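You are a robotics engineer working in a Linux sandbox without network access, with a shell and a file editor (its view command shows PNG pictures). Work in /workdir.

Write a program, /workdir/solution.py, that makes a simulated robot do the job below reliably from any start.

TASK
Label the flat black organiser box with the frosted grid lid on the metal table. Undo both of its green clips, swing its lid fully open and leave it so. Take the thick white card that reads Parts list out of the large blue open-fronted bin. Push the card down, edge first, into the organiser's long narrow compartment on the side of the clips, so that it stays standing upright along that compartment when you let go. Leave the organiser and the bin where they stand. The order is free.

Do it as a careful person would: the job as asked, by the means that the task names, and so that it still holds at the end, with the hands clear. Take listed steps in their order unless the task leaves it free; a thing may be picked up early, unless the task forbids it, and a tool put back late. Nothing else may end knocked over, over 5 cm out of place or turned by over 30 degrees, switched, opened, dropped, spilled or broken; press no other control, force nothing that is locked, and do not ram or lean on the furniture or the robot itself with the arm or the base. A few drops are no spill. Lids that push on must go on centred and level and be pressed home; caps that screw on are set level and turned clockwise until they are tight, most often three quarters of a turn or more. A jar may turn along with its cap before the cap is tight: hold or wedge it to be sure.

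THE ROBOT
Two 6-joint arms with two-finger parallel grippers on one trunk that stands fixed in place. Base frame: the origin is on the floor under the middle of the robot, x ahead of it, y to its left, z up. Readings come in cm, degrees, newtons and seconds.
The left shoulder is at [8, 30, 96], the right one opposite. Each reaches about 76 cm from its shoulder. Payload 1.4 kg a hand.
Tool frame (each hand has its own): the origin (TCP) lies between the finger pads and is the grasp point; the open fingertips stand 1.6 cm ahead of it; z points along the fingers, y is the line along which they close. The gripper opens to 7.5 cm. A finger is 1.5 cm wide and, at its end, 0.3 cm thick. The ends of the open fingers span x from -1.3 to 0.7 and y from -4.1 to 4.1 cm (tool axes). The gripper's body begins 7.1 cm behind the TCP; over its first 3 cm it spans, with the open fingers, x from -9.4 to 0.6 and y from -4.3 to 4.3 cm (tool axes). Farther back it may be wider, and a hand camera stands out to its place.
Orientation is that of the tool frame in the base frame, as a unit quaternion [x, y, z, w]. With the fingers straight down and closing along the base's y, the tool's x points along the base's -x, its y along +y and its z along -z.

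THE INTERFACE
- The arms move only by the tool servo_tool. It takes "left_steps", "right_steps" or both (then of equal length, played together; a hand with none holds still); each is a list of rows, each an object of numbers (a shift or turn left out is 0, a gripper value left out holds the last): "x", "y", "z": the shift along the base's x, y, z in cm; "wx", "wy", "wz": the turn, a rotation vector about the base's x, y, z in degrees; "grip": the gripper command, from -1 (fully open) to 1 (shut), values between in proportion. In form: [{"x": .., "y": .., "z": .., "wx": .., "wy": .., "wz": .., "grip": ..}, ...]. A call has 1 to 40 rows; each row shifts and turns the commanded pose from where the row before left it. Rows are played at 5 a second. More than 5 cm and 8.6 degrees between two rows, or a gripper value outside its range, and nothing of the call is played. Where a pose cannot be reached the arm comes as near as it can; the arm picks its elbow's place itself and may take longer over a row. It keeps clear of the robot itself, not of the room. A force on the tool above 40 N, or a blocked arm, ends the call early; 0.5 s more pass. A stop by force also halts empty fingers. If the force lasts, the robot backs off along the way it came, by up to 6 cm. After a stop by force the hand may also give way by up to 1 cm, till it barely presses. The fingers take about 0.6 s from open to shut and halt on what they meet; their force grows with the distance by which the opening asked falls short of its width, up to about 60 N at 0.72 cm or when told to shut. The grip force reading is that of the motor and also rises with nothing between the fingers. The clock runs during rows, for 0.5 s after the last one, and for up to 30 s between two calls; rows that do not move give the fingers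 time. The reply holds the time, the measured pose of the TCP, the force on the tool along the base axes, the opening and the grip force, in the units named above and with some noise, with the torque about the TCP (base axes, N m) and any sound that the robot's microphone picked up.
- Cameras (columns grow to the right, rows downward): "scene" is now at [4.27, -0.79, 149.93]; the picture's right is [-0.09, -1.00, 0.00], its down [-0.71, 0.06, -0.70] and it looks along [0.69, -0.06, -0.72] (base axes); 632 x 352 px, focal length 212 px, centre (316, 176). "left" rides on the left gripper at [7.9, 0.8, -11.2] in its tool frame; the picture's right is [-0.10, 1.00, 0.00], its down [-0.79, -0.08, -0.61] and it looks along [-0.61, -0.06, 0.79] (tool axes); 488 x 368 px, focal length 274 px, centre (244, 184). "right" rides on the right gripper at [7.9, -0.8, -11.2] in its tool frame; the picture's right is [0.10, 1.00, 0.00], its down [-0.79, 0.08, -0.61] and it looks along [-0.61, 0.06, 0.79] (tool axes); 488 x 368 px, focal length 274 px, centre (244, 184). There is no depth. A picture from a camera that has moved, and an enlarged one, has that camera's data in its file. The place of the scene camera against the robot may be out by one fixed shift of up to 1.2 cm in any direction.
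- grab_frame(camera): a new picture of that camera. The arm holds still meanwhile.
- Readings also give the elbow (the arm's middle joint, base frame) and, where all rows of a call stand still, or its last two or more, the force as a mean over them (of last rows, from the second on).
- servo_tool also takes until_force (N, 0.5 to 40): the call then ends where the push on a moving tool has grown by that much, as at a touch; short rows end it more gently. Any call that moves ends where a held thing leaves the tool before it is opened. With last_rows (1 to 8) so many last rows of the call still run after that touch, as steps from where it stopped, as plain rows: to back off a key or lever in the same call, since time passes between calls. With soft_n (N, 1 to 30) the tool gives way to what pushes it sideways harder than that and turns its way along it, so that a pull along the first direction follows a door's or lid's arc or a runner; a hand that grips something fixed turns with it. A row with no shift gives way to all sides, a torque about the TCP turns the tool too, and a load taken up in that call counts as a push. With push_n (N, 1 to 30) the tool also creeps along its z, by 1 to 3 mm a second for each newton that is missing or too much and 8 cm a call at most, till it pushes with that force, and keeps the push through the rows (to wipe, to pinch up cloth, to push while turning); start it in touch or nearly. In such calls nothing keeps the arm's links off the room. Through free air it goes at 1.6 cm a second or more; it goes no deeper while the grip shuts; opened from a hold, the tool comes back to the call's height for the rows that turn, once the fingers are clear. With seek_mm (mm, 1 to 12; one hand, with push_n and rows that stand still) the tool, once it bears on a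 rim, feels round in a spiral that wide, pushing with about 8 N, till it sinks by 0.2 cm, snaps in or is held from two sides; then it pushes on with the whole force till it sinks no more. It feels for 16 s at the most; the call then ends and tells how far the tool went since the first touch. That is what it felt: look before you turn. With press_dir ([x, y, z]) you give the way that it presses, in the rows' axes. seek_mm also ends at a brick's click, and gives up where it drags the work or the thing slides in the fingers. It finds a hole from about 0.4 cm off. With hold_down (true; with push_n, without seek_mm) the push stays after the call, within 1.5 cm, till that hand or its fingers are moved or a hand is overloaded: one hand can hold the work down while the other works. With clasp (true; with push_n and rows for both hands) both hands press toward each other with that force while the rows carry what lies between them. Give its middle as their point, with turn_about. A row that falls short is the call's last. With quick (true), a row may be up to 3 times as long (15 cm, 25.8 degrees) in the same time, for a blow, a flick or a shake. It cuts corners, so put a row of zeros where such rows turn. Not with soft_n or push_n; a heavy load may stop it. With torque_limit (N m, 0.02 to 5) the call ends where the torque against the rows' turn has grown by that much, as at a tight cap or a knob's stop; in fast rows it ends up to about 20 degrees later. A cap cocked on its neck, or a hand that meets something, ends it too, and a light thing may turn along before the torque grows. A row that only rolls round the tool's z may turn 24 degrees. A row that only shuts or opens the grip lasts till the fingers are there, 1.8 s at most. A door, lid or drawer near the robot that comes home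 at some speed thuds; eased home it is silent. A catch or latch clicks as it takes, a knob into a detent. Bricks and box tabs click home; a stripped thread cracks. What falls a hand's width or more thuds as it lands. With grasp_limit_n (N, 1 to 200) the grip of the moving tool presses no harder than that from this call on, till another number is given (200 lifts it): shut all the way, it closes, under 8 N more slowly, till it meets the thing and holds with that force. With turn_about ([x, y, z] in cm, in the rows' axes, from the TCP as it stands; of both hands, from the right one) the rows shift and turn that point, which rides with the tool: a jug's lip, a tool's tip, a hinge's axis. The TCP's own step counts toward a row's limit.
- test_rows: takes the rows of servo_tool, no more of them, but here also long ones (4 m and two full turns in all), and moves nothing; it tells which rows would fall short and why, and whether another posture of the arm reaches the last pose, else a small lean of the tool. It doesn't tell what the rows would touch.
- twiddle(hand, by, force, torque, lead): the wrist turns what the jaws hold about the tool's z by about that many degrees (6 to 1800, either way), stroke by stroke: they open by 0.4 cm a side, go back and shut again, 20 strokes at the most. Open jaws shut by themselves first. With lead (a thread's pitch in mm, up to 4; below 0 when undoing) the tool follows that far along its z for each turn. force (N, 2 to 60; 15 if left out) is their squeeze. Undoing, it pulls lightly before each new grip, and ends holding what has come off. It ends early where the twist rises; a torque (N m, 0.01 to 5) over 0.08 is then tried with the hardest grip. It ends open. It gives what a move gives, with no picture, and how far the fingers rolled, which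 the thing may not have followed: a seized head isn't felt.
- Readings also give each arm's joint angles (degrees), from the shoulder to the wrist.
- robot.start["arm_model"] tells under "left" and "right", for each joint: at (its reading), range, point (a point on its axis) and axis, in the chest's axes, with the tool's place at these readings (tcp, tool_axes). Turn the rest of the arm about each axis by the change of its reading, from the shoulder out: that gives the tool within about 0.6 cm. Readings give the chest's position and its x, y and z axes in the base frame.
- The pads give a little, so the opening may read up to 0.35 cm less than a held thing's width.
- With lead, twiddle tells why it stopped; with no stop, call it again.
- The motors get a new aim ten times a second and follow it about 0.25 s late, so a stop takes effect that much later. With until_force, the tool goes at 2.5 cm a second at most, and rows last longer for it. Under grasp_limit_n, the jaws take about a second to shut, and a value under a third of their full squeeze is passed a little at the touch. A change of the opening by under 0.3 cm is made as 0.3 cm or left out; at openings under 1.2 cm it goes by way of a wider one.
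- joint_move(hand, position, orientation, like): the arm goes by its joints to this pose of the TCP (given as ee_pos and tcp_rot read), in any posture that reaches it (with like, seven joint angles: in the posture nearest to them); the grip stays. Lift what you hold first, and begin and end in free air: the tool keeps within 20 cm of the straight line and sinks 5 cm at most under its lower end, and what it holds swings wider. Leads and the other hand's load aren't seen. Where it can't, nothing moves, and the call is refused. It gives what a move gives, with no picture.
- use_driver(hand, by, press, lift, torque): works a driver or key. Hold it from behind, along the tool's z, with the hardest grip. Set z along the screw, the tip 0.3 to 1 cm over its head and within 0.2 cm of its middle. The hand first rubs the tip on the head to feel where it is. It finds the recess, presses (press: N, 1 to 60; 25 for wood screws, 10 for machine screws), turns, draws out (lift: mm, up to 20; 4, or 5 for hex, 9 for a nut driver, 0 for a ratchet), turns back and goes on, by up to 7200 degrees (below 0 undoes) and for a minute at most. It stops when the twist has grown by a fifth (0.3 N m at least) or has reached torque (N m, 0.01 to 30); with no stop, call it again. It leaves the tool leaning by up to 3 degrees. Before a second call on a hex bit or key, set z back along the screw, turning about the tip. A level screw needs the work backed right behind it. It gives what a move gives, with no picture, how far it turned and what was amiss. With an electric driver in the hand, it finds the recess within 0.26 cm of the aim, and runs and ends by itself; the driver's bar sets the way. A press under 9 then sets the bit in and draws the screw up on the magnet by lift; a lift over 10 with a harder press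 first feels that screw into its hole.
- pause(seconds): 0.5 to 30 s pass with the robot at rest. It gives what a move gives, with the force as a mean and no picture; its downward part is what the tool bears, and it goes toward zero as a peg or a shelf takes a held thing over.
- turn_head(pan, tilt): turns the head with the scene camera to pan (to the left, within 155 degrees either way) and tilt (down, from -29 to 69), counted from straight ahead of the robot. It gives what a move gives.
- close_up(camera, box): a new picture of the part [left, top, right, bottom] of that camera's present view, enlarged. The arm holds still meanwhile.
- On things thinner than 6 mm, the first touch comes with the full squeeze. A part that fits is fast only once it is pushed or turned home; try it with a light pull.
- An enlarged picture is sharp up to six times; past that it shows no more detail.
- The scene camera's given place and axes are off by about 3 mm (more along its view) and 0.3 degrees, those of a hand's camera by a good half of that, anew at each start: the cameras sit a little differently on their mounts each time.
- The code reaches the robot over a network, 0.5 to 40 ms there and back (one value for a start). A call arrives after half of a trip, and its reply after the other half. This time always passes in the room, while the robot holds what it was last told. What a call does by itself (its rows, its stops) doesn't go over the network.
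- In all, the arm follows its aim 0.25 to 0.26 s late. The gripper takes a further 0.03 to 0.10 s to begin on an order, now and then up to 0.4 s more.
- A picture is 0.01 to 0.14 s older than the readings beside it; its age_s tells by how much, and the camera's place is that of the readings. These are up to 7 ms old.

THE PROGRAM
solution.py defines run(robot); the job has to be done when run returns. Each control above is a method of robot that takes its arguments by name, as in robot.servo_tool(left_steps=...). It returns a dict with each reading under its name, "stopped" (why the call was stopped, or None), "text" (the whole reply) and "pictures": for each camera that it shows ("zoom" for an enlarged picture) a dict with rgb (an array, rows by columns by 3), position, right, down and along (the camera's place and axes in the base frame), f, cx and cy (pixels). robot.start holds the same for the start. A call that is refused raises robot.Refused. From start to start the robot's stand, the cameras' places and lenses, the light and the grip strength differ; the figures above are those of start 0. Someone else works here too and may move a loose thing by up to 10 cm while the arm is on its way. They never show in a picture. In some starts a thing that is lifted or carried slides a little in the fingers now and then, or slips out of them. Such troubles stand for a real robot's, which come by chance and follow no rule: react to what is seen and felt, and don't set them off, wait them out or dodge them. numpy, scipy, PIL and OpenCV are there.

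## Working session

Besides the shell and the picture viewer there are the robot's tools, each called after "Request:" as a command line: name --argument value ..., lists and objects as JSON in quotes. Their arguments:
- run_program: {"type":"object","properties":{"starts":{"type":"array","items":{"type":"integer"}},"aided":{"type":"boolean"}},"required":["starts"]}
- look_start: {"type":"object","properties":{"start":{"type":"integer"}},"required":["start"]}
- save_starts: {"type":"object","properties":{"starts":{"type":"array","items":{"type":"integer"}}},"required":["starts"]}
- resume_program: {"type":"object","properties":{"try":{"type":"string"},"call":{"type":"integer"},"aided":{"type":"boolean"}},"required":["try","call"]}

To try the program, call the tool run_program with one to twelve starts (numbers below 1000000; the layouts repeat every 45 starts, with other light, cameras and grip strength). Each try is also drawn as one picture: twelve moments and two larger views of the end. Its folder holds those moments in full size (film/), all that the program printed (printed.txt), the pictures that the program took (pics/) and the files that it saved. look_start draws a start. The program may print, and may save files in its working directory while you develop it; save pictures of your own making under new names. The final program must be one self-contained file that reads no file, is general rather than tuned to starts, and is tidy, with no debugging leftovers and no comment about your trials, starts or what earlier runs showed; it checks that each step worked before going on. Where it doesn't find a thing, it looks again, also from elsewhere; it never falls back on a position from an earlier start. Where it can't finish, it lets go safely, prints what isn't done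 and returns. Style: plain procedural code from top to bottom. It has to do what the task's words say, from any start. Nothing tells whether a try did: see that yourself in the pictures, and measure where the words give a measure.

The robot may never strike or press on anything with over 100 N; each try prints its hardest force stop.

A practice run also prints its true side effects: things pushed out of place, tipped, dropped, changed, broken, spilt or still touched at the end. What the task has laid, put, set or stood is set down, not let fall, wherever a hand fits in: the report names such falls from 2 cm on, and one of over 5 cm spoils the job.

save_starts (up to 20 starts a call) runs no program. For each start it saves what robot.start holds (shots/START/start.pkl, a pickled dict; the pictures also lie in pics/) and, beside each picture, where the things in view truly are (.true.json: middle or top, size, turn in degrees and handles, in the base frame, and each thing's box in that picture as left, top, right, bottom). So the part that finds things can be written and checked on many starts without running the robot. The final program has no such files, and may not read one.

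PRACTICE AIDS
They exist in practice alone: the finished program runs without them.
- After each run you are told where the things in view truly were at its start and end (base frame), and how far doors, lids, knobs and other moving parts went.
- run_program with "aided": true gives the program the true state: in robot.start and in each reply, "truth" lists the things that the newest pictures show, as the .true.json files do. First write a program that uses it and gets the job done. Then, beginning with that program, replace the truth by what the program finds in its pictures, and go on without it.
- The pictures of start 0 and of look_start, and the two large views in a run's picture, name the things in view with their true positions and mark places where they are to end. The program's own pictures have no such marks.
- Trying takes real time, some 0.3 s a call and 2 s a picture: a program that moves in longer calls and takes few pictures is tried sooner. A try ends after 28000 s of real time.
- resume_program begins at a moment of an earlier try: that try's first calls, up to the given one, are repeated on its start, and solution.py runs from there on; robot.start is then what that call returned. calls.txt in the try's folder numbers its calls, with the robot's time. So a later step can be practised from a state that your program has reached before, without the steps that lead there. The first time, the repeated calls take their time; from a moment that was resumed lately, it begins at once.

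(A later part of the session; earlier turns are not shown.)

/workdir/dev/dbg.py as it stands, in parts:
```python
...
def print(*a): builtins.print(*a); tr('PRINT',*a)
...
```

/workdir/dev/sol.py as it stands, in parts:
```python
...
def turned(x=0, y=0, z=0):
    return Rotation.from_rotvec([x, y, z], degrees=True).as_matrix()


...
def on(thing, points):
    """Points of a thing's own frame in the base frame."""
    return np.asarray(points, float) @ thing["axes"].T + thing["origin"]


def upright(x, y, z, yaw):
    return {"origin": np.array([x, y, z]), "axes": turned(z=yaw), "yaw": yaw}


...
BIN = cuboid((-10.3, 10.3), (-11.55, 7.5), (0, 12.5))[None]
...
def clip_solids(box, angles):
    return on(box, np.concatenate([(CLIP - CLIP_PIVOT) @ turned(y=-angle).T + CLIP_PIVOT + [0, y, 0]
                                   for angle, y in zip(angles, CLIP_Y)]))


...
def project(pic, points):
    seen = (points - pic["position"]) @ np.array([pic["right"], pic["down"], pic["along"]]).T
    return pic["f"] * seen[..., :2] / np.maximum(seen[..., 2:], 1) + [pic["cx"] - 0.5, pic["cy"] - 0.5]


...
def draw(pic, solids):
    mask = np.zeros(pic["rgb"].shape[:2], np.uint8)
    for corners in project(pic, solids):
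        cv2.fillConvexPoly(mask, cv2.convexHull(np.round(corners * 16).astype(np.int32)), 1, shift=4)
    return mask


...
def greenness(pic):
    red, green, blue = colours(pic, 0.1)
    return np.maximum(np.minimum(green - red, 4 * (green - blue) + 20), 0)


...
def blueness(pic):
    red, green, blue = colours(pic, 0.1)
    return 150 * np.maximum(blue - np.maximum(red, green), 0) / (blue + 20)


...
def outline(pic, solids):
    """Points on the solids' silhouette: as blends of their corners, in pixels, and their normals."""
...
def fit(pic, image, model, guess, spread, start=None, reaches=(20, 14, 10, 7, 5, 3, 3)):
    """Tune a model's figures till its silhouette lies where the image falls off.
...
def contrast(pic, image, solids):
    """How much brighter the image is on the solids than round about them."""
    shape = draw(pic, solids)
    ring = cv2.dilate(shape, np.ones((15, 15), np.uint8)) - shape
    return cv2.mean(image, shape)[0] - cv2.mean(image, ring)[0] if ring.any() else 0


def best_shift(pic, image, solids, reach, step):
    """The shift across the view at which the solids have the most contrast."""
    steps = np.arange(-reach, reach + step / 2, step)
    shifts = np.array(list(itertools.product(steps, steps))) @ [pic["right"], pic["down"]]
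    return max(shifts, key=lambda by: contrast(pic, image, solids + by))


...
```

Request:
run_program --starts '[88,85,91,89,83]' --aided true

```text
start 88: the program ran to its end; ended at 179 s after 149 calls; force stops 4, the hardest at 40 N; side effects: none; picture: runs/045_start88/film.png
truly, at the start (base frame, cm): near organiser front clip middle [50.7, -18.0, 89.3], turned to 0.0 degrees (shut 0.0, open 75.0); near organiser rear clip middle [50.7, -2.0, 89.3], turned to 0.0 degrees (shut 0.0, open 75.0); near organiser lid middle [58.6, -10.0, 90.4], turned to -0.0 degrees (shut 0.0, open 105.0); parts manual middle [61.1, 13.9, 93.6], turned -91.0 degrees; near organiser compartment top [55.3, -10.0, 85.4], turned 0.0 degrees; stacking bin middle [61.2, 22.0, 91.2], turned -91.0 degrees; parts organiser middle [59.0, -10.0, 87.5], turned 0.0 degrees; front pull cord middle [78.7, -17.5, 86.1]; cabinet latch middle [47.6, 59.7, 59.5], turned to -0.0 degrees (shut 0.0, open 90.0); round flask middle [81.8, 39.5, 91.8], turned -90.0 degrees; control cabinet door middle [48.0, 37.1, 47.0], turned to 0.0 degrees (shut 0.0, open 115.0)
truly, at the end (base frame, cm): near organiser front clip middle [49.9, -17.9, 87.0], turned to 75.0 degrees (shut 0.0, open 75.0); near organiser rear clip middle [49.9, -1.9, 87.0], turned to 75.0 degrees (shut 0.0, open 75.0); near organiser lid middle [69.2, -9.9, 97.8], turned to 105.0 degrees (shut 0.0, open 105.0); parts manual middle [60.3, -8.5, 90.7], turned -180.0 degrees; near organiser compartment top [56.0, -9.9, 85.4], turned 0.0 degrees; parts organiser middle [59.7, -9.9, 87.5], turned 0.0 degrees; stacking bin middle [61.2, 22.0, 91.2], turned -91.0 degrees
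truly, parts that move: near organiser front clip turns from 0 (shut) to 75 (open) degrees: 0 at the start, 0 to 75 on the way, 75 at the end; near organiser rear clip turns from 0 (shut) to 75 (open) degrees: 0 at the start, 0 to 75 on the way, 75 at the end; near organiser lid turns from 0 (shut) to 105 (open) degrees: -0 at the start, -0 to 105 on the way, 105 at the end; cabinet latch turns from 0 (shut) to 90 (open) degrees: -0 at the start, -0 to -0 on the way, -0 at the end; control cabinet door turns from 0 (shut) to 115 (open) degrees: 0 at the start, 0 to 0 on the way, 0 at the end; waffle iron lid turns from 0 (shut) to 100 (open) degrees: -0 at the start, -0 to -0 on the way, -0 at the end; browning dial turns from 0 (shut) to 240 (open) degrees: 0 at the start, 0 to 0 on the way, 0 at the end
Looking again: the left hand was stopped: stopped in row 1 (left hand): the force on the tool passed its limit at 40 N (the readings are from after the stop); the commanded pose is now the measured one
Not done: stand the card in the organiser (the left hand was stopped: stopped in row 9 (left hand): the arm was blocked; the commanded pose is now the measured one).

start 85: the program ran to its end; ended at 194 s after 169 calls; force stops 0; side effects: none; picture: runs/045_start85/film.png
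truly, at the start (base frame, cm): near organiser front clip middle [40.7, -18.0, 89.3], turned to 0.0 degrees (shut 0.0, open 75.0); near organiser rear clip middle [40.7, -2.0, 89.3], turned to 0.0 degrees (shut 0.0, open 75.0); near organiser lid middle [48.6, -10.0, 90.4], turned to -0.0 degrees (shut 0.0, open 105.0); parts manual middle [51.0, 13.9, 93.6], turned -90.0 degrees; parts organiser middle [49.0, -10.0, 87.5], turned 0.0 degrees; stacking bin middle [51.0, 22.0, 91.2], turned -90.0 degrees; front pull cord middle [68.7, -17.5, 86.1]; lid pull block middle [73.5, -16.2, 86.8], turned -90.0 degrees; rear pull cord middle [75.5, -16.0, 86.2]; waffle iron lid middle [79.5, -34.6, 92.5], turned to -0.0 degrees (shut 0.0, open 100.0); waffle iron middle [79.9, -34.6, 87.7], turned -90.0 degrees; browning dial middle [80.5, -34.6, 95.4], turned to 0.0 degrees (shut 0.0, open 240.0); cabinet latch middle [37.6, 59.7, 59.5], turned to -0.0 degrees (shut 0.0, open 90.0); round flask middle [71.8, 39.5, 91.8], turned -90.0 degrees; control cabinet door middle [38.0, 37.1, 47.0], turned to 0.0 degrees (shut 0.0, open 115.0); paper towel middle [82.8, -34.0, 85.0], its own corners [[65.8, -23.0, 85.0], [65.8, -45.0, 85.0], [99.8, -45.0, 85.0], [99.8, -23.0, 85.0]], 100% lying open
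truly, at the end (base frame, cm): near organiser front clip middle [39.7, -18.1, 87.0], turned to 75.0 degrees (shut 0.0, open 75.0); near organiser rear clip middle [39.4, -2.1, 87.0], turned to 75.0 degrees (shut 0.0, open 75.0); near organiser lid middle [59.0, -9.8, 97.8], turned to 105.0 degrees (shut 0.0, open 105.0); parts manual middle [46.1, -10.5, 93.6], turned -179.0 degrees; near organiser compartment top [45.7, -10.0, 85.4], turned 1.0 degrees; stacking bin middle [51.0, 22.0, 91.2], turned -90.0 degrees; parts organiser middle [49.4, -9.9, 87.5], turned 1.0 degrees
truly, parts that move: near organiser front clip turns from 0 (shut) to 75 (open) degrees: 0 at the start, 0 to 75 on the way, 75 at the end; near organiser rear clip turns from 0 (shut) to 75 (open) degrees: 0 at the start, 0 to 75 on the way, 75 at the end; near organiser lid turns from 0 (shut) to 105 (open) degrees: -0 at the start, -0 to 105 on the way, 105 at the end; waffle iron lid turns from 0 (shut) to 100 (open) degrees: -0 at the start, -0 to -0 on the way, -0 at the end; browning dial turns from 0 (shut) to 240 (open) degrees: 0 at the start, 0 to 0 on the way, 0 at the end; cabinet latch turns from 0 (shut) to 90 (open) degrees: -0 at the start, -0 to -0 on the way, -0 at the end; control cabinet door turns from 0 (shut) to 115 (open) degrees: 0 at the start, 0 to 0 on the way, 0 at the end
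The clips are undone, the lid is open and the card stands in the organiser.

start 91: the program ran to its end; ended at 153 s after 110 calls; force stops 0; side effects: none; picture: runs/045_start91/film.png
truly, at the start (base frame, cm): near organiser front clip middle [45.7, -23.0, 89.3], turned to 0.0 degrees (shut 0.0, open 75.0); near organiser rear clip middle [45.7, -7.0, 89.3], turned to 0.0 degrees (shut 0.0, open 75.0); near organiser lid middle [53.6, -15.0, 90.4], turned to -0.0 degrees (shut 0.0, open 105.0); parts manual middle [56.0, 8.9, 93.6], turned -90.0 degrees; parts organiser middle [54.0, -15.0, 87.5], turned 0.0 degrees; stacking bin middle [56.0, 17.0, 91.2], turned -90.0 degrees; front pull cord middle [73.7, -22.5, 86.1]; lid pull block middle [78.5, -21.2, 86.8], turned -90.0 degrees; cabinet latch middle [42.6, 54.7, 59.5], turned to -0.0 degrees (shut 0.0, open 90.0); rear pull cord middle [80.5, -21.0, 86.2]; control cabinet door middle [43.0, 32.1, 47.0], turned to 0.0 degrees (shut 0.0, open 115.0)
truly, at the end (base frame, cm): near organiser front clip middle [45.7, -23.0, 89.3], turned to 0.0 degrees (shut 0.0, open 75.0); near organiser rear clip middle [45.7, -7.0, 89.3], turned to 0.0 degrees (shut 0.0, open 75.0); near organiser lid middle [53.6, -15.0, 90.4], turned to -0.0 degrees (shut 0.0, open 105.0); parts manual middle [56.0, 8.9, 93.6], turned -90.0 degrees; near organiser compartment top [50.3, -15.0, 85.4], turned 0.0 degrees; parts organiser middle [54.0, -15.0, 87.5], turned 0.0 degrees; stacking bin middle [56.0, 17.0, 91.2], turned -90.0 degrees
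truly, parts that move: near organiser front clip turns from 0 (shut) to 75 (open) degrees: 0 at the start, 0 to 0 on the way, 0 at the end; near organiser rear clip turns from 0 (shut) to 75 (open) degrees: 0 at the start, 0 to 0 on the way, 0 at the end; near organiser lid turns from 0 (shut) to 105 (open) degrees: -0 at the start, -0 to -0 on the way, -0 at the end; cabinet latch turns from 0 (shut) to 90 (open) degrees: -0 at the start, -0 to -0 on the way, -0 at the end; control cabinet door turns from 0 (shut) to 115 (open) degrees: 0 at the start, 0 to 0 on the way, 0 at the end; waffle iron lid turns from 0 (shut) to 100 (open) degrees: -0 at the start, -0 to -0 on the way, -0 at the end; browning dial turns from 0 (shut) to 240 (open) degrees: 0 at the start, 0 to 0 on the way, 0 at the end
Looking again: the left hand does not see its work where it was
Looking again: the left hand does not see its work where it was
Looking again: the left hand does not see its work where it was
Looking again: the left hand does not see its work where it was
Looking again: the left hand does not see its work where it was
Looking again: the left hand does not see its work where it was
Looking again: the left hand does not see its work where it was
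Not done: undo the clips, open the lid, stand the card in the organiser (no tries are left).

start 89: the program ran to its end; ended at 185 s after 163 calls; force stops 0; side effects: none; picture: runs/045_start89/film.png
truly, at the start (base frame, cm): near organiser front clip middle [40.7, -18.0, 89.3], turned to 0.0 degrees (shut 0.0, open 75.0); near organiser rear clip middle [40.7, -2.0, 89.3], turned to 0.0 degrees (shut 0.0, open 75.0); near organiser lid middle [48.6, -10.0, 90.4], turned to -0.0 degrees (shut 0.0, open 105.0); parts manual middle [51.0, 13.9, 93.6], turned -90.0 degrees; parts organiser middle [49.0, -10.0, 87.5], turned 0.0 degrees; stacking bin middle [51.0, 22.0, 91.2], turned -90.0 degrees; front pull cord middle [68.7, -17.5, 86.1]; lid pull block middle [73.5, -16.2, 86.8], turned -90.0 degrees; rear pull cord middle [75.5, -16.0, 86.2]; waffle iron lid middle [79.5, -34.6, 92.5], turned to -0.0 degrees (shut 0.0, open 100.0); waffle iron middle [79.9, -34.6, 87.7], turned -90.0 degrees; browning dial middle [80.5, -34.6, 95.4], turned to 0.0 degrees (shut 0.0, open 240.0); cabinet latch middle [37.6, 59.7, 59.5], turned to -0.0 degrees (shut 0.0, open 90.0); round flask middle [71.8, 39.5, 91.8], turned -90.0 degrees; control cabinet door middle [38.0, 37.1, 47.0], turned to 0.0 degrees (shut 0.0, open 115.0); paper towel middle [82.8, -34.0, 85.0], its own corners [[65.8, -23.0, 85.0], [65.8, -45.0, 85.0], [99.8, -45.0, 85.0], [99.8, -23.0, 85.0]], 100% lying open
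truly, at the end (base frame, cm): near organiser front clip middle [39.6, -18.1, 87.0], turned to 75.0 degrees (shut 0.0, open 75.0); near organiser rear clip middle [39.4, -2.1, 87.1], turned to 73.5 degrees (shut 0.0, open 75.0); near organiser lid middle [58.9, -9.8, 97.8], turned to 105.0 degrees (shut 0.0, open 105.0); parts manual middle [45.9, -10.9, 93.6], turned 180.0 degrees; near organiser compartment top [45.6, -10.0, 85.4], turned 1.0 degrees; stacking bin middle [51.0, 22.0, 91.2], turned -90.0 degrees; parts organiser middle [49.3, -9.9, 87.5], turned 1.0 degrees
truly, parts that move: near organiser front clip turns from 0 (shut) to 75 (open) degrees: 0 at the start, 0 to 75 on the way, 75 at the end; near organiser rear clip turns from 0 (shut) to 75 (open) degrees: 0 at the start, 0 to 75 on the way, 73.5 at the end; near organiser lid turns from 0 (shut) to 105 (open) degrees: -0 at the start, -0 to 105 on the way, 105 at the end; waffle iron lid turns from 0 (shut) to 100 (open) degrees: -0 at the start, -0 to -0 on the way, -0 at the end; browning dial turns from 0 (shut) to 240 (open) degrees: 0 at the start, 0 to 0 on the way, 0 at the end; cabinet latch turns from 0 (shut) to 90 (open) degrees: -0 at the start, -0 to -0 on the way, -0 at the end; control cabinet door turns from 0 (shut) to 115 (open) degrees: 0 at the start, 0 to 0 on the way, 0 at the end
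Looking again: the left hand was stopped: stopped in row 1 (left hand): the held thing left the tool; the commanded pose is now the measured one
The clips are undone, the lid is open and the card stands in the organiser.

start 83: the program ran to its end; ended at 190 s after 169 calls; force stops 0; side effects: none; picture: runs/045_start83/film.png
truly, at the start (base frame, cm): near organiser front clip middle [40.7, -18.0, 89.3], turned to 0.0 degrees (shut 0.0, open 75.0); near organiser rear clip middle [40.7, -2.0, 89.3], turned to 0.0 degrees (shut 0.0, open 75.0); near organiser lid middle [48.6, -10.0, 90.4], turned to -0.0 degrees (shut 0.0, open 105.0); parts manual middle [51.0, 13.9, 93.6], turned -90.0 degrees; parts organiser middle [49.0, -10.0, 87.5], turned 0.0 degrees; stacking bin middle [51.0, 22.0, 91.2], turned -90.0 degrees; front pull cord middle [68.7, -17.5, 86.1]; lid pull block middle [73.5, -16.2, 86.8], turned -90.0 degrees; rear pull cord middle [75.5, -16.0, 86.2]; waffle iron lid middle [79.5, -34.6, 92.5], turned to -0.0 degrees (shut 0.0, open 100.0); waffle iron middle [79.9, -34.6, 87.7], turned -90.0 degrees; browning dial middle [80.5, -34.6, 95.4], turned to 0.0 degrees (shut 0.0, open 240.0); cabinet latch middle [37.6, 59.7, 59.5], turned to -0.0 degrees (shut 0.0, open 90.0); round flask middle [71.8, 39.5, 91.8], turned -90.0 degrees; control cabinet door middle [38.0, 37.1, 47.0], turned to 0.0 degrees (shut 0.0, open 115.0); paper towel middle [82.8, -34.0, 85.0], its own corners [[65.8, -23.0, 85.0], [65.8, -45.0, 85.0], [99.8, -45.0, 85.0], [99.8, -23.0, 85.0]], 100% lying open
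truly, at the end (base frame, cm): near organiser front clip middle [39.8, -18.0, 87.0], turned to 75.0 degrees (shut 0.0, open 75.0); near organiser rear clip middle [39.5, -2.0, 87.0], turned to 75.0 degrees (shut 0.0, open 75.0); near organiser lid middle [59.0, -9.7, 97.8], turned to 105.0 degrees (shut 0.0, open 105.0); parts manual middle [45.8, -10.5, 93.6], turned -180.0 degrees; near organiser compartment top [45.8, -9.9, 85.4], turned 1.0 degrees; stacking bin middle [51.0, 22.0, 91.2], turned -90.0 degrees; parts organiser middle [49.5, -9.9, 87.5], turned 1.0 degrees
truly, parts that move: near organiser front clip turns from 0 (shut) to 75 (open) degrees: 0 at the start, 0 to 75 on the way, 75 at the end; near organiser rear clip turns from 0 (shut) to 75 (open) degrees: 0 at the start, 0 to 75 on the way, 75 at the end; near organiser lid turns from 0 (shut) to 105 (open) degrees: -0 at the start, -0 to 105 on the way, 105 at the end; waffle iron lid turns from 0 (shut) to 100 (open) degrees: -0 at the start, -0 to -0 on the way, -0 at the end; browning dial turns from 0 (shut) to 240 (open) degrees: 0 at the start, 0 to 0 on the way, 0 at the end; cabinet latch turns from 0 (shut) to 90 (open) degrees: -0 at the start, -0 to -0 on the way, -0 at the end; control cabinet door turns from 0 (shut) to 115 (open) degrees: 0 at the start, 0 to 0 on the way, 0 at the end
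The clips are undone, the lid is open and the card stands in the organiser.
```

```bash
cd /workdir/runs; echo == 88; grep -vE '   [,;_]' 045_start88/trace.txt | cut -c1-215 | tail -48; echo == 91; cut -c1-160 045_start91/trace.txt | head -14
```

```text
== 88
    6 find_organiser [59.58 -9.64 85.06] -0.0 [-0.23 -0.25] | org [59.0, -10.0, 87.5] 0.0 0 clips 0.0 0.0 lid -0.0
   17 sight left greenness [ 1.01  1.96 -1.15  3.54  4.67 -0.7 ] 0.97
   26 sight left greenness [ 0.94  1.95 -1.03  3.8   4.31 -0.57] 0.94
   59 find_organiser [59.7  -9.76 85.12] -0.6 [-0.67 74.95] | org [59.2, -10.1, 87.5] -1.0 0 clips 0.0 75.0 lid -0.0
   71 sight right greenness [ 0.49 -0.27 -0.07 -3.8   1.89  2.7 ] 0.96
   79 sight right greenness [ 0.48 -0.21 -0.07 -3.96  2.11  2.26] 0.93
  111 find_organiser [60.04 -9.57 85.13] 0.6 [74.92 75.74] | org [59.5, -10.0, 87.5] 1.0 0 clips 75.0 75.0 lid -0.0
  111 lid_angle 1
  111 lid_angle 1
  117 sight right greenness [ 1.    0.19  0.19 -5.19  1.62  1.31] 0.96
  119 sight right greenness [ 0.81  0.15 -0.04 -5.37  2.04  1.18] 0.94
  144 find_organiser [60.43 -9.53 85.19] 1.1 [75.1  75.01] | org [60.0, -9.9, 87.5] 1.0 0 clips 75.0 75.0 lid 105.0
  144 lid_angle 106
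  144 find_bin_and_card [62.08 22.48 85.19] -0.5 [61.72 14.46 85.59] [ 0.33 -0.   -0.34] 0.90 | bin [61.2, 22.0, 91.2] -91.0 card [61.1, 13.9, 93.6] -91.0 0 [85.4, 101.9]
  144    . [26.64, 38.12, 104.09] 7.48 | card [61.1, 13.9, 93.6] -91.0 0 [85.4, 101.9] [-34, -38, 0, 124, 54, 67, -26] | bin [61.2, 22.0, 91.2] -91.0
  146    . [43.85, 14.51, 108.26] 7.48 | card [61.1, 13.9, 93.6] -91.0 0 [85.4, 101.9] [27, 8, 0, 79, 56, 106, 21] | bin [61.2, 22.0, 91.2] -91.0
  148    . [49.22, 14.24, 107.6] 7.48 | card [61.1, 13.9, 93.6] -91.0 0 [85.4, 101.9] [24, 19, 0, 66, 57, 105, 19] | bin [61.2, 22.0, 91.2] -91.0
  149    . [49.09, 14.43, 106.83] 7.48 | card [61.1, 13.9, 93.6] -91.0 0 [85.4, 101.9] [23, 19, 0, 67, 57, 104, 18] | bin [61.2, 22.0, 91.2] -91.0
  150 confirm 102
  150    . [51.08, 14.55, 102.54] 7.48 | card [61.1, 13.9, 93.6] -91.0 0 [85.4, 101.9] [28, 3, 0, 128, -31, 117, 5] | bin [61.2, 22.0, 91.2] -91.0
  152    . [51.07, 14.41, 101.5] 7.46 | card [61.1, 13.9, 93.6] -91.0 0 [85.4, 101.9] [28, 4, 0, 129, -32, 117, 5] | bin [61.2, 22.0, 91.2] -91.0
  152 sight left blueness [ 1.6   1.31 -2.83  0.67  2.42  3.03] 0.84
  152    . [50.96, 14.41, 101.26] 5.46 | card [61.1, 13.9, 93.6] -91.0 0 [85.4, 101.9] [28, 4, 0, 129, -32, 117, 5] | bin [61.2, 22.0, 91.2] -91.0
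  153    . [57.18, 13.05, 102.77] 5.46 | card [61.1, 13.9, 93.6] -91.0 0 [85.4, 101.9] [25, 15, 0, 115, -31, 111, 3] | bin [61.2, 22.0, 91.2] -91.0
  155    . [57.4, 13.12, 102.99] 5.46 | card [61.1, 13.9, 93.6] -91.0 0 [85.4, 101.9] [24, 15, 0, 114, -31, 110, 3] | bin [61.2, 22.0, 91.2] -91.0
  156    . [57.42, 13.15, 103.06] 1.16 | card [61.1, 13.3, 93.7] -94.0 2 [85.4, 101.9] [24, 15, 0, 114, -31, 110, 3] | bin [61.2, 22.0, 91.2] -91.0
  157    . [57.77, 13.03, 104.45] 1.16 | card [61.4, 13.1, 94.8] -95.0 2 [86.5, 103.1] [24, 14, 0, 111, -27, 110, 3] | bin [61.2, 22.0, 91.2] -91.0
  159    . [57.44, 13.15, 107.29] 1.16 | card [61.1, 13.3, 97.7] -94.0 1 [89.4, 105.9] [24, 12, 0, 108, -22, 110, 3] | bin [61.2, 22.0, 91.2] -91.0
  160    . [57.55, 13.23, 120.04] 1.16 | card [61.3, 13.2, 110.6] -94.0 2 [102.2, 119.0] [24, 11, 0, 81, 5, 110, 3] | bin [61.2, 22.0, 91.2] -91.0
  162    . [57.44, 2.87, 120.57] 1.16 | card [59.7, 0.7, 111.2] -138.0 6 [102.8, 119.6] [20, 22, 0, 64, 11, 63, -1] | bin [61.2, 22.0, 91.2] -91.0
  164    . [57.8, -7.03, 109.09] 1.16 | card [56.5, -8.7, 97.1] 180.0 11 [88.4, 105.9] [22, 60, 0, 25, 20, 22, -16] | bin [61.2, 22.0, 91.2] -91.0
  167    . [57.63, -7.09, 109.43] 1.16 | card [55.5, -8.2, 93.8] 179.0 13 [85.4, 102.1] [22, 60, 0, 24, 23, 22, -19] | bin [61.2, 22.0, 91.2] -91.0
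  169 see_held_card moved in hand [ -2.92   2.52 -10.19] [ 1.28 18.27 -1.8 ]
  169 NOTE ['stand_card'] stopped in row 4 (left hand): the force on the tool passed its limit at 40 N (the readings are from after the stop); the commanded pose is now the measured one
  169    . [56.68, -8.22, 106.49] 1.16 | card [55.5, -9.4, 96.9] 180.0 5 [88.6, 105.2] [24, 58, 0, 30, 27, 27, -25] | bin [61.2, 22.0, 91.2] -91.0
  171 NOTE ['put_card_back'] left hand out of reach, approached as far as the arm can: row 2 (row 2: the arm is stretched; short by 1.4 cm and 0.0 degrees) stopped in row 3 (left hand): the force on the tool passed 
  171    . [56.61, -7.88, 104.26] 1.16 | card [54.9, -8.7, 94.9] -179.0 9 [86.4, 103.5] [24, 59, 0, 30, 31, 28, -25] | bin [61.2, 22.0, 91.2] -91.0
  172 JUMP parts manual [54.9, -8.7, 94.9] -> [54.8, -8.5, 93.6] -180.0 8 L [56.65, -7.96, 105.13] R [26.91, -38.35, 103.63]
  172    . [56.65, -7.96, 105.13] 1.76 | card [54.8, -8.5, 93.6] -180.0 8 [85.4, 101.9] [24, 59, 0, 29, 30, 27, -25] | bin [61.2, 22.0, 91.2] -91.0
  173    . [56.52, -7.94, 105.08] 2.56 | card [55.0, -8.5, 93.6] -180.0 10 [85.4, 101.9] [24, 58, 0, 30, 30, 27, -25] | bin [61.2, 22.0, 91.2] -91.0
  174 JUMP parts manual [55.0, -8.5, 93.6] -> [56.1, -8.5, 93.4] -180.0 18 L [56.16, -7.8, 103.33] R [26.92, -38.35, 103.63]
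  174 NOTE ['grip'] stopped in row 1 (left hand): the force on the tool passed its limit at 40 N (the readings are from after the stop); the commanded pose is now the measured one
  174    . [56.16, -7.8, 103.33] 7.44 | card [56.1, -8.5, 93.4] -180.0 18 [85.4, 101.5] [24, 59, 0, 32, 31, 27, -25] | bin [61.2, 22.0, 91.2] -91.0
  176 PRINT Looking again: the left hand was stopped: stopped in row 1 (left hand): the force on the tool passed its limit at 40 N (the readings are from after the stop); the commanded pose is now the measured one
  176 JUMP parts manual [56.1, -8.5, 93.4] -> [60.3, -8.5, 90.7] -180.0 62 L [31.38, -8.0, 105.52] R [26.91, -38.35, 103.63]
  176 NOTE ['park'] stopped in row 9 (left hand): the arm was blocked; the commanded pose is now the measured one
  179 PRINT Not done: stand the card in the organiser (the left hand was stopped: stopped in row 9 (left hand): the arm was blocked; the commanded pose is now the measured one).
  179 END | org [59.7, -9.9, 87.5] 0.0 0 clips 75.0 75.0 lid 105.0 bin [61.2, 22.0, 91.2] -91.0 card [60.3, -8.5, 90.7] -180.0 62 [86.3, 95.1]
== 91
    6 find_organiser [ 53.13 -14.6   85.36] 0.3 [ 0.18 -0.43] | org [54.0, -15.0, 87.5] 0.0 0 clips 0.0 0.0 lid -0.0
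   17 sight left greenness [ 2.4  -2.84 -1.02 -2.78 10.02 -2.77] 0.25
   17 PRINT Looking again: the left hand does not see its work where it was
   27 find_organiser [ 53.13 -14.59  85.36] 0.3 [ 0.21 -0.42] | org [54.0, -15.0, 87.5] 0.0 0 clips 0.0 0.0 lid -0.0
   39 sight left greenness [ 2.37 -2.97 -0.69 -1.93 12.79 -2.41] 0.24
   39 PRINT Looking again: the left hand does not see its work where it was
   48 find_organiser [ 53.12 -14.59  85.37] 0.3 [ 0.32 -0.44] | org [54.0, -15.0, 87.5] 0.0 0 clips 0.0 0.0 lid -0.0
   60 sight left greenness [ 2.32 -2.85 -1.02 -2.81  9.86 -2.7 ] 0.23
   60 PRINT Looking again: the left hand does not see its work where it was
   69 find_organiser [ 53.12 -14.59  85.37] 0.3 [ 0.11 -0.52] | org [54.0, -15.0, 87.5] 0.0 0 clips 0.0 0.0 lid -0.0
   81 sight left greenness [ 1.73 -3.   -0.76 -2.08  7.32 -1.84] 0.23
   81 PRINT Looking again: the left hand does not see its work where it was
   90 find_organiser [ 53.12 -14.59  85.36] 0.3 [ 0.15 -0.54] | org [54.0, -15.0, 87.5] 0.0 0 clips 0.0 0.0 lid -0.0
  102 sight left greenness [ 1.81 -3.16 -0.14  0.2   8.81 -1.74] 0.25
```

```bash
cd /workdir/runs; echo == 89; grep -E '   \.|NOTE|see_held|stance' 045_start89/trace.txt | cut -c1-150 | tail -22; ls 045_start91/pics/*.png | head -8
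```

```text
== 89
  153    . [38.01, 14.09, 107.23] 7.5 | card [51.0, 13.9, 93.6] -90.0 0 [85.4, 101.9] [33, -3, 0, 92, 56, 111, 26] | bin [51.0, 22.0, 91.2] -90.0
  154    . [40.31, 14.07, 101.78] 7.5 | card [51.0, 13.9, 93.6] -90.0 0 [85.4, 101.9] [40, -17, 0, 146, -27, 128, 9] | bin [51.0, 22.0, 91.2] -90.0
  156    . [39.88, 14.2, 101.01] 7.5 | card [51.0, 13.9, 93.6] -90.0 0 [85.4, 101.9] [41, -17, 0, 147, -27, 130, 9] | bin [51.0, 22.0, 91.2] -90.0
  156    . [39.86, 14.18, 101.0] 5.51 | card [51.0, 13.9, 93.6] -90.0 0 [85.4, 101.9] [41, -17, 0, 147, -27, 130, 9] | bin [51.0, 22.0, 91.2] -90.0
  158    . [47.67, 14.33, 97.89] 5.51 | card [51.0, 13.9, 93.6] -90.0 0 [85.4, 101.9] [31, 3, 0, 138, -38, 120, 7] | bin [51.0, 22.0, 91.2] -90.0
  159    . [48.17, 14.22, 98.58] 5.51 | card [51.0, 13.9, 93.6] -90.0 0 [85.4, 101.9] [31, 3, 0, 137, -39, 120, 7] | bin [51.0, 22.0, 91.2] -90.0
  160    . [48.23, 14.15, 98.61] 1.16 | card [51.0, 14.1, 93.7] -90.0 0 [85.4, 101.9] [31, 3, 0, 137, -39, 120, 7] | bin [51.0, 22.0, 91.2] -90.0
  161    . [48.47, 13.92, 100.51] 1.16 | card [51.3, 13.9, 95.5] -90.0 0 [87.2, 103.7] [31, 1, 0, 134, -34, 120, 7] | bin [51.0, 22.0, 91.2] -90.0
  163    . [48.3, 14.12, 102.53] 1.16 | card [51.1, 14.0, 97.5] -90.0 0 [89.3, 105.8] [30, -2, 0, 132, -29, 120, 7] | bin [51.0, 22.0, 91.2] -90.0
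  164    . [48.61, 14.07, 114.68] 1.16 | card [51.4, 14.0, 109.7] -90.0 0 [101.4, 117.9] [30, -7, 0, 108, 0, 120, 7] | bin [51.0, 22.0, 91.2] -90.0
  166    . [46.64, 3.46, 114.86] 1.16 | card [48.3, 0.5, 109.8] -134.0 0 [101.6, 118.1] [28, -2, 0, 103, -1, 74, 1] | bin [51.0, 22.0, 91.2] -90.0
  168    . [46.09, -7.7, 108.9] 1.16 | card [45.7, -12.1, 103.4] -178.0 5 [95.1, 111.7] [29, 25, 0, 84, -3, 31, -13] | bin [51.0, 22.0, 91.2] -90.0
  171    . [45.73, -7.64, 108.04] 1.16 | card [45.4, -11.8, 102.4] -179.0 6 [93.9, 110.9] [29, 25, 0, 83, 1, 31, -16] | bin [51.0, 22.0, 91.2] -90.0
  173 see_held_card moved in hand [ 0.43 -1.08  1.12] [ 1.93 -5.96  0.34]
  173    . [46.66, -6.44, 105.75] 1.16 | card [45.6, -11.0, 100.2] -180.0 1 [92.0, 108.5] [26, 28, 0, 87, -8, 27, -10] | bin [51.0, 22.0, 91.2] -90.0
  174 NOTE ['stand_card'] stopped in row 1 (left hand): the held thing left the tool; the commanded pose is now the measured one
  174    . [46.99, -6.36, 105.79] 0.0 | card [45.9, -10.9, 93.6] 180.0 0 [85.4, 101.9] [26, 28, 0, 87, -10, 26, -9] | bin [51.0, 22.0, 91.2] -90.0
  176    . [46.96, -6.4, 105.78] 1.8 | card [45.9, -10.9, 93.6] 180.0 0 [85.4, 101.9] [26, 28, 0, 87, -10, 26, -9] | bin [51.0, 22.0, 91.2] -90.0
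  176    . [46.96, -6.4, 105.78] 2.6 | card [45.9, -10.9, 93.6] 180.0 0 [85.4, 101.9] [26, 28, 0, 87, -10, 26, -9] | bin [51.0, 22.0, 91.2] -90.0
  177    . [46.96, -6.4, 105.78] 7.5 | card [45.9, -10.9, 93.6] 180.0 0 [85.4, 101.9] [26, 28, 0, 87, -10, 26, -9] | bin [51.0, 22.0, 91.2] -90.0
  178    . [47.08, -6.49, 112.88] 7.5 | card [45.9, -10.9, 93.6] 180.0 0 [85.4, 101.9] [26, 28, 0, 71, 8, 26, -9] | bin [51.0, 22.0, 91.2] -90.0
  185 stance [-3.36 -0.86  0.42] [-0.09 -0.16 -0.91] | card [45.9, -10.9, 93.6] 180.0 0 [85.4, 101.9]
045_start91/pics/000_left.png
045_start91/pics/000_right.png
045_start91/pics/000_scene.png
045_start91/pics/005_scene.png
045_start91/pics/006_zoom.png
045_start91/pics/017_left.png
045_start91/pics/023_scene.png
045_start91/pics/024_zoom.png
```

View /workdir/runs/045_start91/pics/017_left.png

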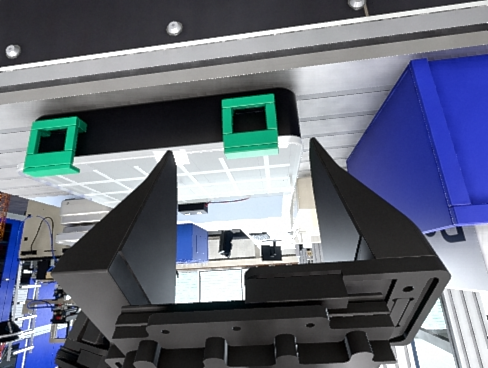

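```bash
cd /workdir; cat dev/probe.py; sed -n '128,140p' runs/045_start88/calls.txt | tr '\n' ';'; echo; grep -h 'sight left greenness' runs/04[25]_*/trace.txt runs/03[126]_*/trace.txt | awk '{gsub(/[\[\]]/," "); print $5,$6,$7,$8,$9,$10,$11}' | python3 -c "
import sys,numpy as np
a=np.array([[float(x) for x in l.split()] for l in sys.stdin]); a=a[a[:,6]>0.45]
np.set_printoptions(precision=2,suppress=True); print(len(a),'mean',a.mean(0),'sd',a.std(0),'min',a.min(0),'max',a.max(0),sep='\n')"
```

```text
_shift=shift
def shift(robot,hand,by,turn=(0,0,0),step=3.0):
    _shift(robot,hand,by,turn,step)
    names=[f.function for f in inspect.stack(0)[1:4]]
    if 'carry_card' in names or 'stand_card' in names:
        tr('   . cmd',np.array(by),np.array(turn))
        keep=dict(readings)
        for i in range(2): play(robot,hand,[{}])
        readings.update(keep)
128 151.6 s servo_tool;129 152.3 s servo_tool;130 152.3 s grab_frame;131 153.4 s servo_tool;132 154.9 s servo_tool;133 155.6 s servo_tool;134 156.7 s servo_tool;135 158.6 s servo_tool;136 159.6 s servo_tool;137 161.7 s servo_tool;138 163.9 s servo_tool;139 167.2 s servo_tool;140 168.2 s servo_tool;
70
mean
[-0.11  0.27  0.22  0.85 -0.35 -0.84  0.98]
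sd
[0.67 0.94 0.72 2.29 2.07 1.34 0.02]
min
[-1.91 -2.1  -1.15 -4.23 -5.34 -3.13  0.9 ]
max
[1.5  2.46 1.94 4.93 4.67 2.07 1.  ]
```

```bash
cd /workdir; cat > dev/t20.py <<'E'
import pickle,sys,numpy as np,cv2
sys.path.insert(0,'dev'); from sol import *; import sol
np.set_printoptions(precision=2,suppress=True,linewidth=170)
L=pickle.load(open('runs/045_start91/log.pkl','rb'))
e=[l for l in L if 'sight' in l['by']][0]; pic=e['pic']; tcp=np.array(e['r']['left_ee_pos'])
box={**upright(53.13,-14.6,85.36,0.3),'clips':[0,0]}; solids=clip_solids(box,[0,0]); image=greenness(pic)
def model(error): return (solids - tcp - error[:3]) @ turned(*error[3:]) + tcp
by=best_shift(pic,image,solids,3.6,0.4); print('by',by, by@pic['right'],by@pic['down'])
im=cv2.cvtColor(pic['rgb'],cv2.COLOR_RGB2BGR).copy()
def ov(s,c):
    cs,_=cv2.findContours(draw(pic,s),cv2.RETR_LIST,cv2.CHAIN_APPROX_NONE); cv2.drawContours(im,cs,-1,c,1)
ov(solids,(0,0,255)); ov(solids+by,(0,255,255))
er,sh=fit(pic,image,model,np.zeros(6),[1.5,1.5,1.5,4,4,4],np.r_[-by,0,0,0]); print(er,sh); ov(model(er),(255,0,255))
cv2.imwrite('tmp/o.png',cv2.resize(im[:230],None,fx=2,fy=2))
E
python3 dev/t20.py
```

```text
by [0.26 1.97 0.48] 2.0002024279999984 0.399784539999999
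[ 2.45 -2.84 -0.99 -2.73 10.63 -2.72] 0.25
```

View /workdir/tmp/o.png

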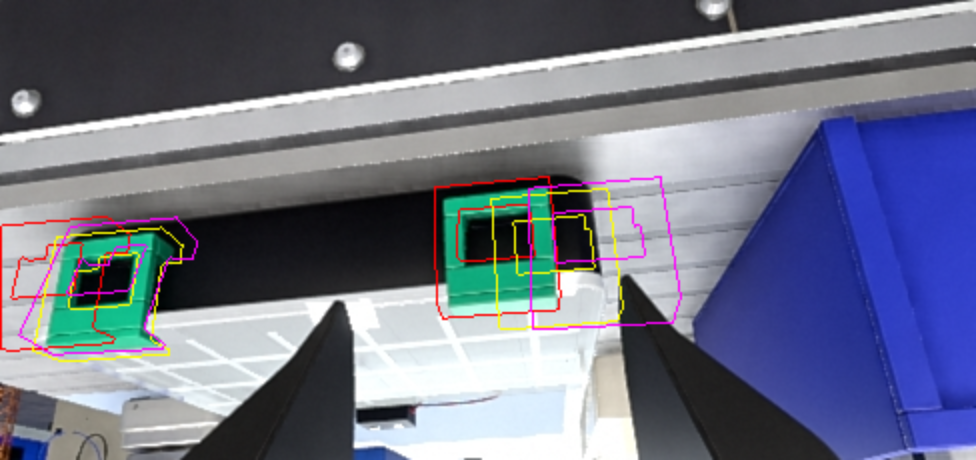

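```bash
cd /workdir; cat > dev/t21.py <<'E'
import pickle,sys,glob,time,numpy as np,cv2
from multiprocessing import Pool
cv2.setNumThreads(1)
sys.path.insert(0,'dev'); from sol import *; import sol
np.set_printoptions(precision=2,suppress=True,linewidth=170)
cases=[]
for f in sorted(glob.glob('runs/045_*/log.pkl')+glob.glob('runs/036_*/log.pkl')+glob.glob('runs/024_*/log.pkl')):
    for l in pickle.load(open(f,'rb')):
        if 'sight' in l['by'] and l['cam'] in('left','right'):
            T=l['truth']
            if 'sight_clips' in l['by']:
                o=T['parts organiser']; box=upright(*o['centre'][:2],85,o['yaw'])
                s=clip_solids(box,[T['near organiser front clip']['now'],T['near organiser rear clip']['now']]); k='clip'
            else:
                o=T['stacking bin']; s=on(upright(*o['centre'][:2],85,o['yaw']+90),BIN); k='bin'
            cases.append((f[5:16],k,l['pic'],np.array(l['r'][l['cam']+'_ee_pos']),s))
def solve(pic,image,solids,tcp,mode):
    def model(error): return (solids - tcp - error[:3]) @ turned(*error[3:]) + tcp
    go=lambda by: fit(pic,image,model,np.zeros(6),[1.5,1.5,1.5,4,4,4],np.r_[-by,0,0,0])
    if mode==0: er,sh=go(best_shift(pic,image,solids,3.6,0.4))
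    else:
        bys=[d+best_shift(pic,image,solids+d,3.6,0.6 if mode==3 else 0.4) for d in np.outer((0,-2,2) if mode<3 else (0,-1.5,1.5,-3,3),pic['along'])]
        if mode==1: er,sh=go(max(bys,key=lambda by:contrast(pic,image,solids+by)))
        else: er,sh=max(map(go,bys),key=lambda r:r[1])
    return er,sh,model(er)
def one(i):
    name,k,pic,tcp,s=cases[i]; image=(greenness if k=='clip' else blueness)(pic)
    er,sh,ref=solve(pic,image,s,tcp,2)
    if sh<0.6: print('ref bad',name,k,er,sh); return []
    rng=np.random.default_rng(i); out=[]
    for _ in range(3):
        s2=(ref-tcp)@turned(*rng.normal(0,3,3))+tcp+rng.normal(0,1.4,3); row=[k]
        for mode in range(4):
            t=time.process_time(); er,sh,m=solve(pic,image,s2,tcp,mode)
            good=np.abs(project(pic,m)-project(pic,ref)).mean()<3
            row+=[(sh>=0.45 and good,sh>=0.45 and not good,time.process_time()-t)]
        out.append(row)
    return out
if __name__=='__main__':
    print(len(cases))
    R=sum(Pool().map(one,range(len(cases))),[])
    for k in('clip','bin'):
        a=np.array([r[1:] for r in R if r[0]==k],float); print(k,len(a)); print(a.mean(0).round(3).tolist())
E
nproc; time OMP_NUM_THREADS=1 OPENBLAS_NUM_THREADS=1 python3 dev/t21.py
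```

```text
2
86
clip 225
[[0.893, 0.089, 0.137], [0.96, 0.04, 0.358], [0.996, 0.004, 0.41], [0.996, 0.004, 0.391]]
bin 33
[[0.0, 1.0, 0.102], [0.0, 1.0, 0.282], [0.0, 1.0, 0.302], [0.0, 1.0, 0.262]]
real	3m3.750s
user	5m57.528s
sys	0m0.264s
```

```bash
cd /workdir; sed -e 's/good=np.abs(project(pic,m)-project(pic,ref)).mean()<3/good=np.linalg.norm((m-ref).reshape(-1,3).mean(0))/' -e 's/row+=\[(sh>=0.45 and good,sh>=0.45 and not good,time.process_time()-t)\]/row+=[(good,sh)]/' -e 's/^def solve/cases=[c for c in cases if c[1]=="bin"]\ndef solve/' -e "s/for k in('clip','bin'):/for k in('bin',):/" -e 's/print(a.mean(0).round(3).tolist())/print(a[:,[0,3]].reshape(len(a),-1).round(2))/' dev/t21.py > dev/t22.py; OMP_NUM_THREADS=1 OPENBLAS_NUM_THREADS=1 python3 dev/t22.py | head -40
```

```text
11
bin 33
[[0.69 0.98 0.69 0.98]
 [1.49 0.99 1.49 0.99]
 [0.96 0.99 0.96 0.99]
 [1.79 0.99 1.79 0.99]
 [0.78 0.97 0.78 0.98]
 [0.7  0.99 0.7  0.99]
 [4.11 0.97 4.11 0.97]
 [1.03 0.98 1.04 0.98]
 [0.73 0.97 0.73 0.97]
 [1.08 0.97 1.08 0.97]
 [4.09 0.96 4.03 0.98]
 [1.08 0.99 1.07 0.99]
 [2.12 0.99 2.08 0.99]
 [0.57 0.98 0.58 0.98]
 [3.36 0.98 3.38 0.98]
 [0.61 1.   0.62 1.  ]
 [2.02 0.99 2.03 0.99]
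 [1.74 0.99 1.73 0.99]
 [1.01 0.89 1.01 0.89]
 [0.23 0.88 0.23 0.88]
 [1.58 0.88 1.58 0.88]
 [1.2  0.99 1.2  0.99]
 [0.93 1.   0.93 1.  ]
 [1.18 0.99 1.17 0.99]
 [0.36 0.97 0.36 0.97]
 [1.39 0.95 1.38 0.95]
 [1.45 0.96 1.45 0.96]
 [0.39 0.87 0.39 0.87]
 [0.98 0.86 0.97 0.86]
 [1.79 0.85 1.79 0.85]
 [0.42 0.99 0.43 0.99]
 [0.66 0.99 0.66 0.99]
 [2.31 0.99 1.66 1.  ]]
```

```bash
cd /workdir; cat > dev/t23.py <<'E'
exec(open('dev/t21.py').read().split('def one')[0])
B=[c for c in cases if c[1]=='bin']; tiles=[]
for i,(name,k,pic,tcp,s) in enumerate(B):
    image=blueness(pic); er,sh,ref=solve(pic,image,s,tcp,0)
    def model(error): return (s - tcp - error[:3]) @ turned(*error[3:]) + tcp
    bl,px,no=outline(pic,ref)
    f=lambda v:(project(pic,bl@model(v).reshape(-1,3))*no).sum(1)
    J=np.array([(f(er+d)-f(er))/0.01 for d in 0.01*np.eye(6)])
    C=np.linalg.inv(0.25*J@J.T+np.diag(1/np.square([1.5,1.5,1.5,4,4,4])))
    print(name,er,round(sh,2),'sd',np.sqrt(np.diag(C)),len(px))
    if i in(0,2,3,6):
        im=cv2.cvtColor(pic['rgb'],cv2.COLOR_RGB2BGR).copy()
        for p in px: cv2.circle(im,tuple(int(x) for x in p),2,(0,255,255),-1)
        tiles.append(im)
cv2.imwrite('tmp/o.png',np.vstack([np.hstack(tiles[:2]),np.hstack(tiles[2:])]))
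E
python3 dev/t23.py
```

```text
036_start22 [ 0.15  0.23 -0.41  0.64  0.52  0.41] 0.97 sd [1.39 0.51 0.24 0.66 2.23 3.63] 109
036_start23 [ 0.3   0.5  -0.61  3.4   1.94  1.41] 0.98 sd [1.37 0.57 0.22 0.68 1.84 3.74] 113
036_start24 [ 0.09  0.27  0.06  1.32 -1.21 -0.3 ] 0.96 sd [1.39 0.52 0.24 0.59 2.41 3.7 ] 100
036_start24 [0.09 0.26 0.06 1.24 0.02 0.23] 0.97 sd [1.37 0.55 0.25 0.65 2.   3.68] 102
036_start25 [-0.1  -0.02  1.05  2.02 -1.12 -0.27] 0.99 sd [1.4  0.54 0.12 0.32 2.64 3.87] 94
036_start26 [ 0.    0.17  0.53 -1.48  0.1  -0.13] 0.99 sd [1.42 0.47 0.15 0.41 2.91 3.89] 87
036_start6/ [ 1.33  1.09 -2.24  3.03  1.58  2.77] 0.89 sd [1.29 0.63 0.46 1.2  2.22 3.16] 130
045_start83 [ 0.05  0.24  0.19  0.05 -0.13 -0.01] 0.99 sd [1.42 0.45 0.17 0.47 2.77 3.82] 97
045_start85 [ 0.32  0.37 -0.65 -0.41  0.5   0.35] 0.95 sd [1.36 0.53 0.37 0.9  2.43 3.24] 120
045_start88 [ 1.32  0.63 -2.76  0.52  2.14  2.89] 0.87 sd [1.3  0.55 0.5  1.23 2.63 2.83] 129
045_start89 [-0.18 -0.29  1.77  0.38 -0.43 -0.1 ] 1.0 sd [1.43 0.49 0.08 0.22 3.18 3.96] 93
```

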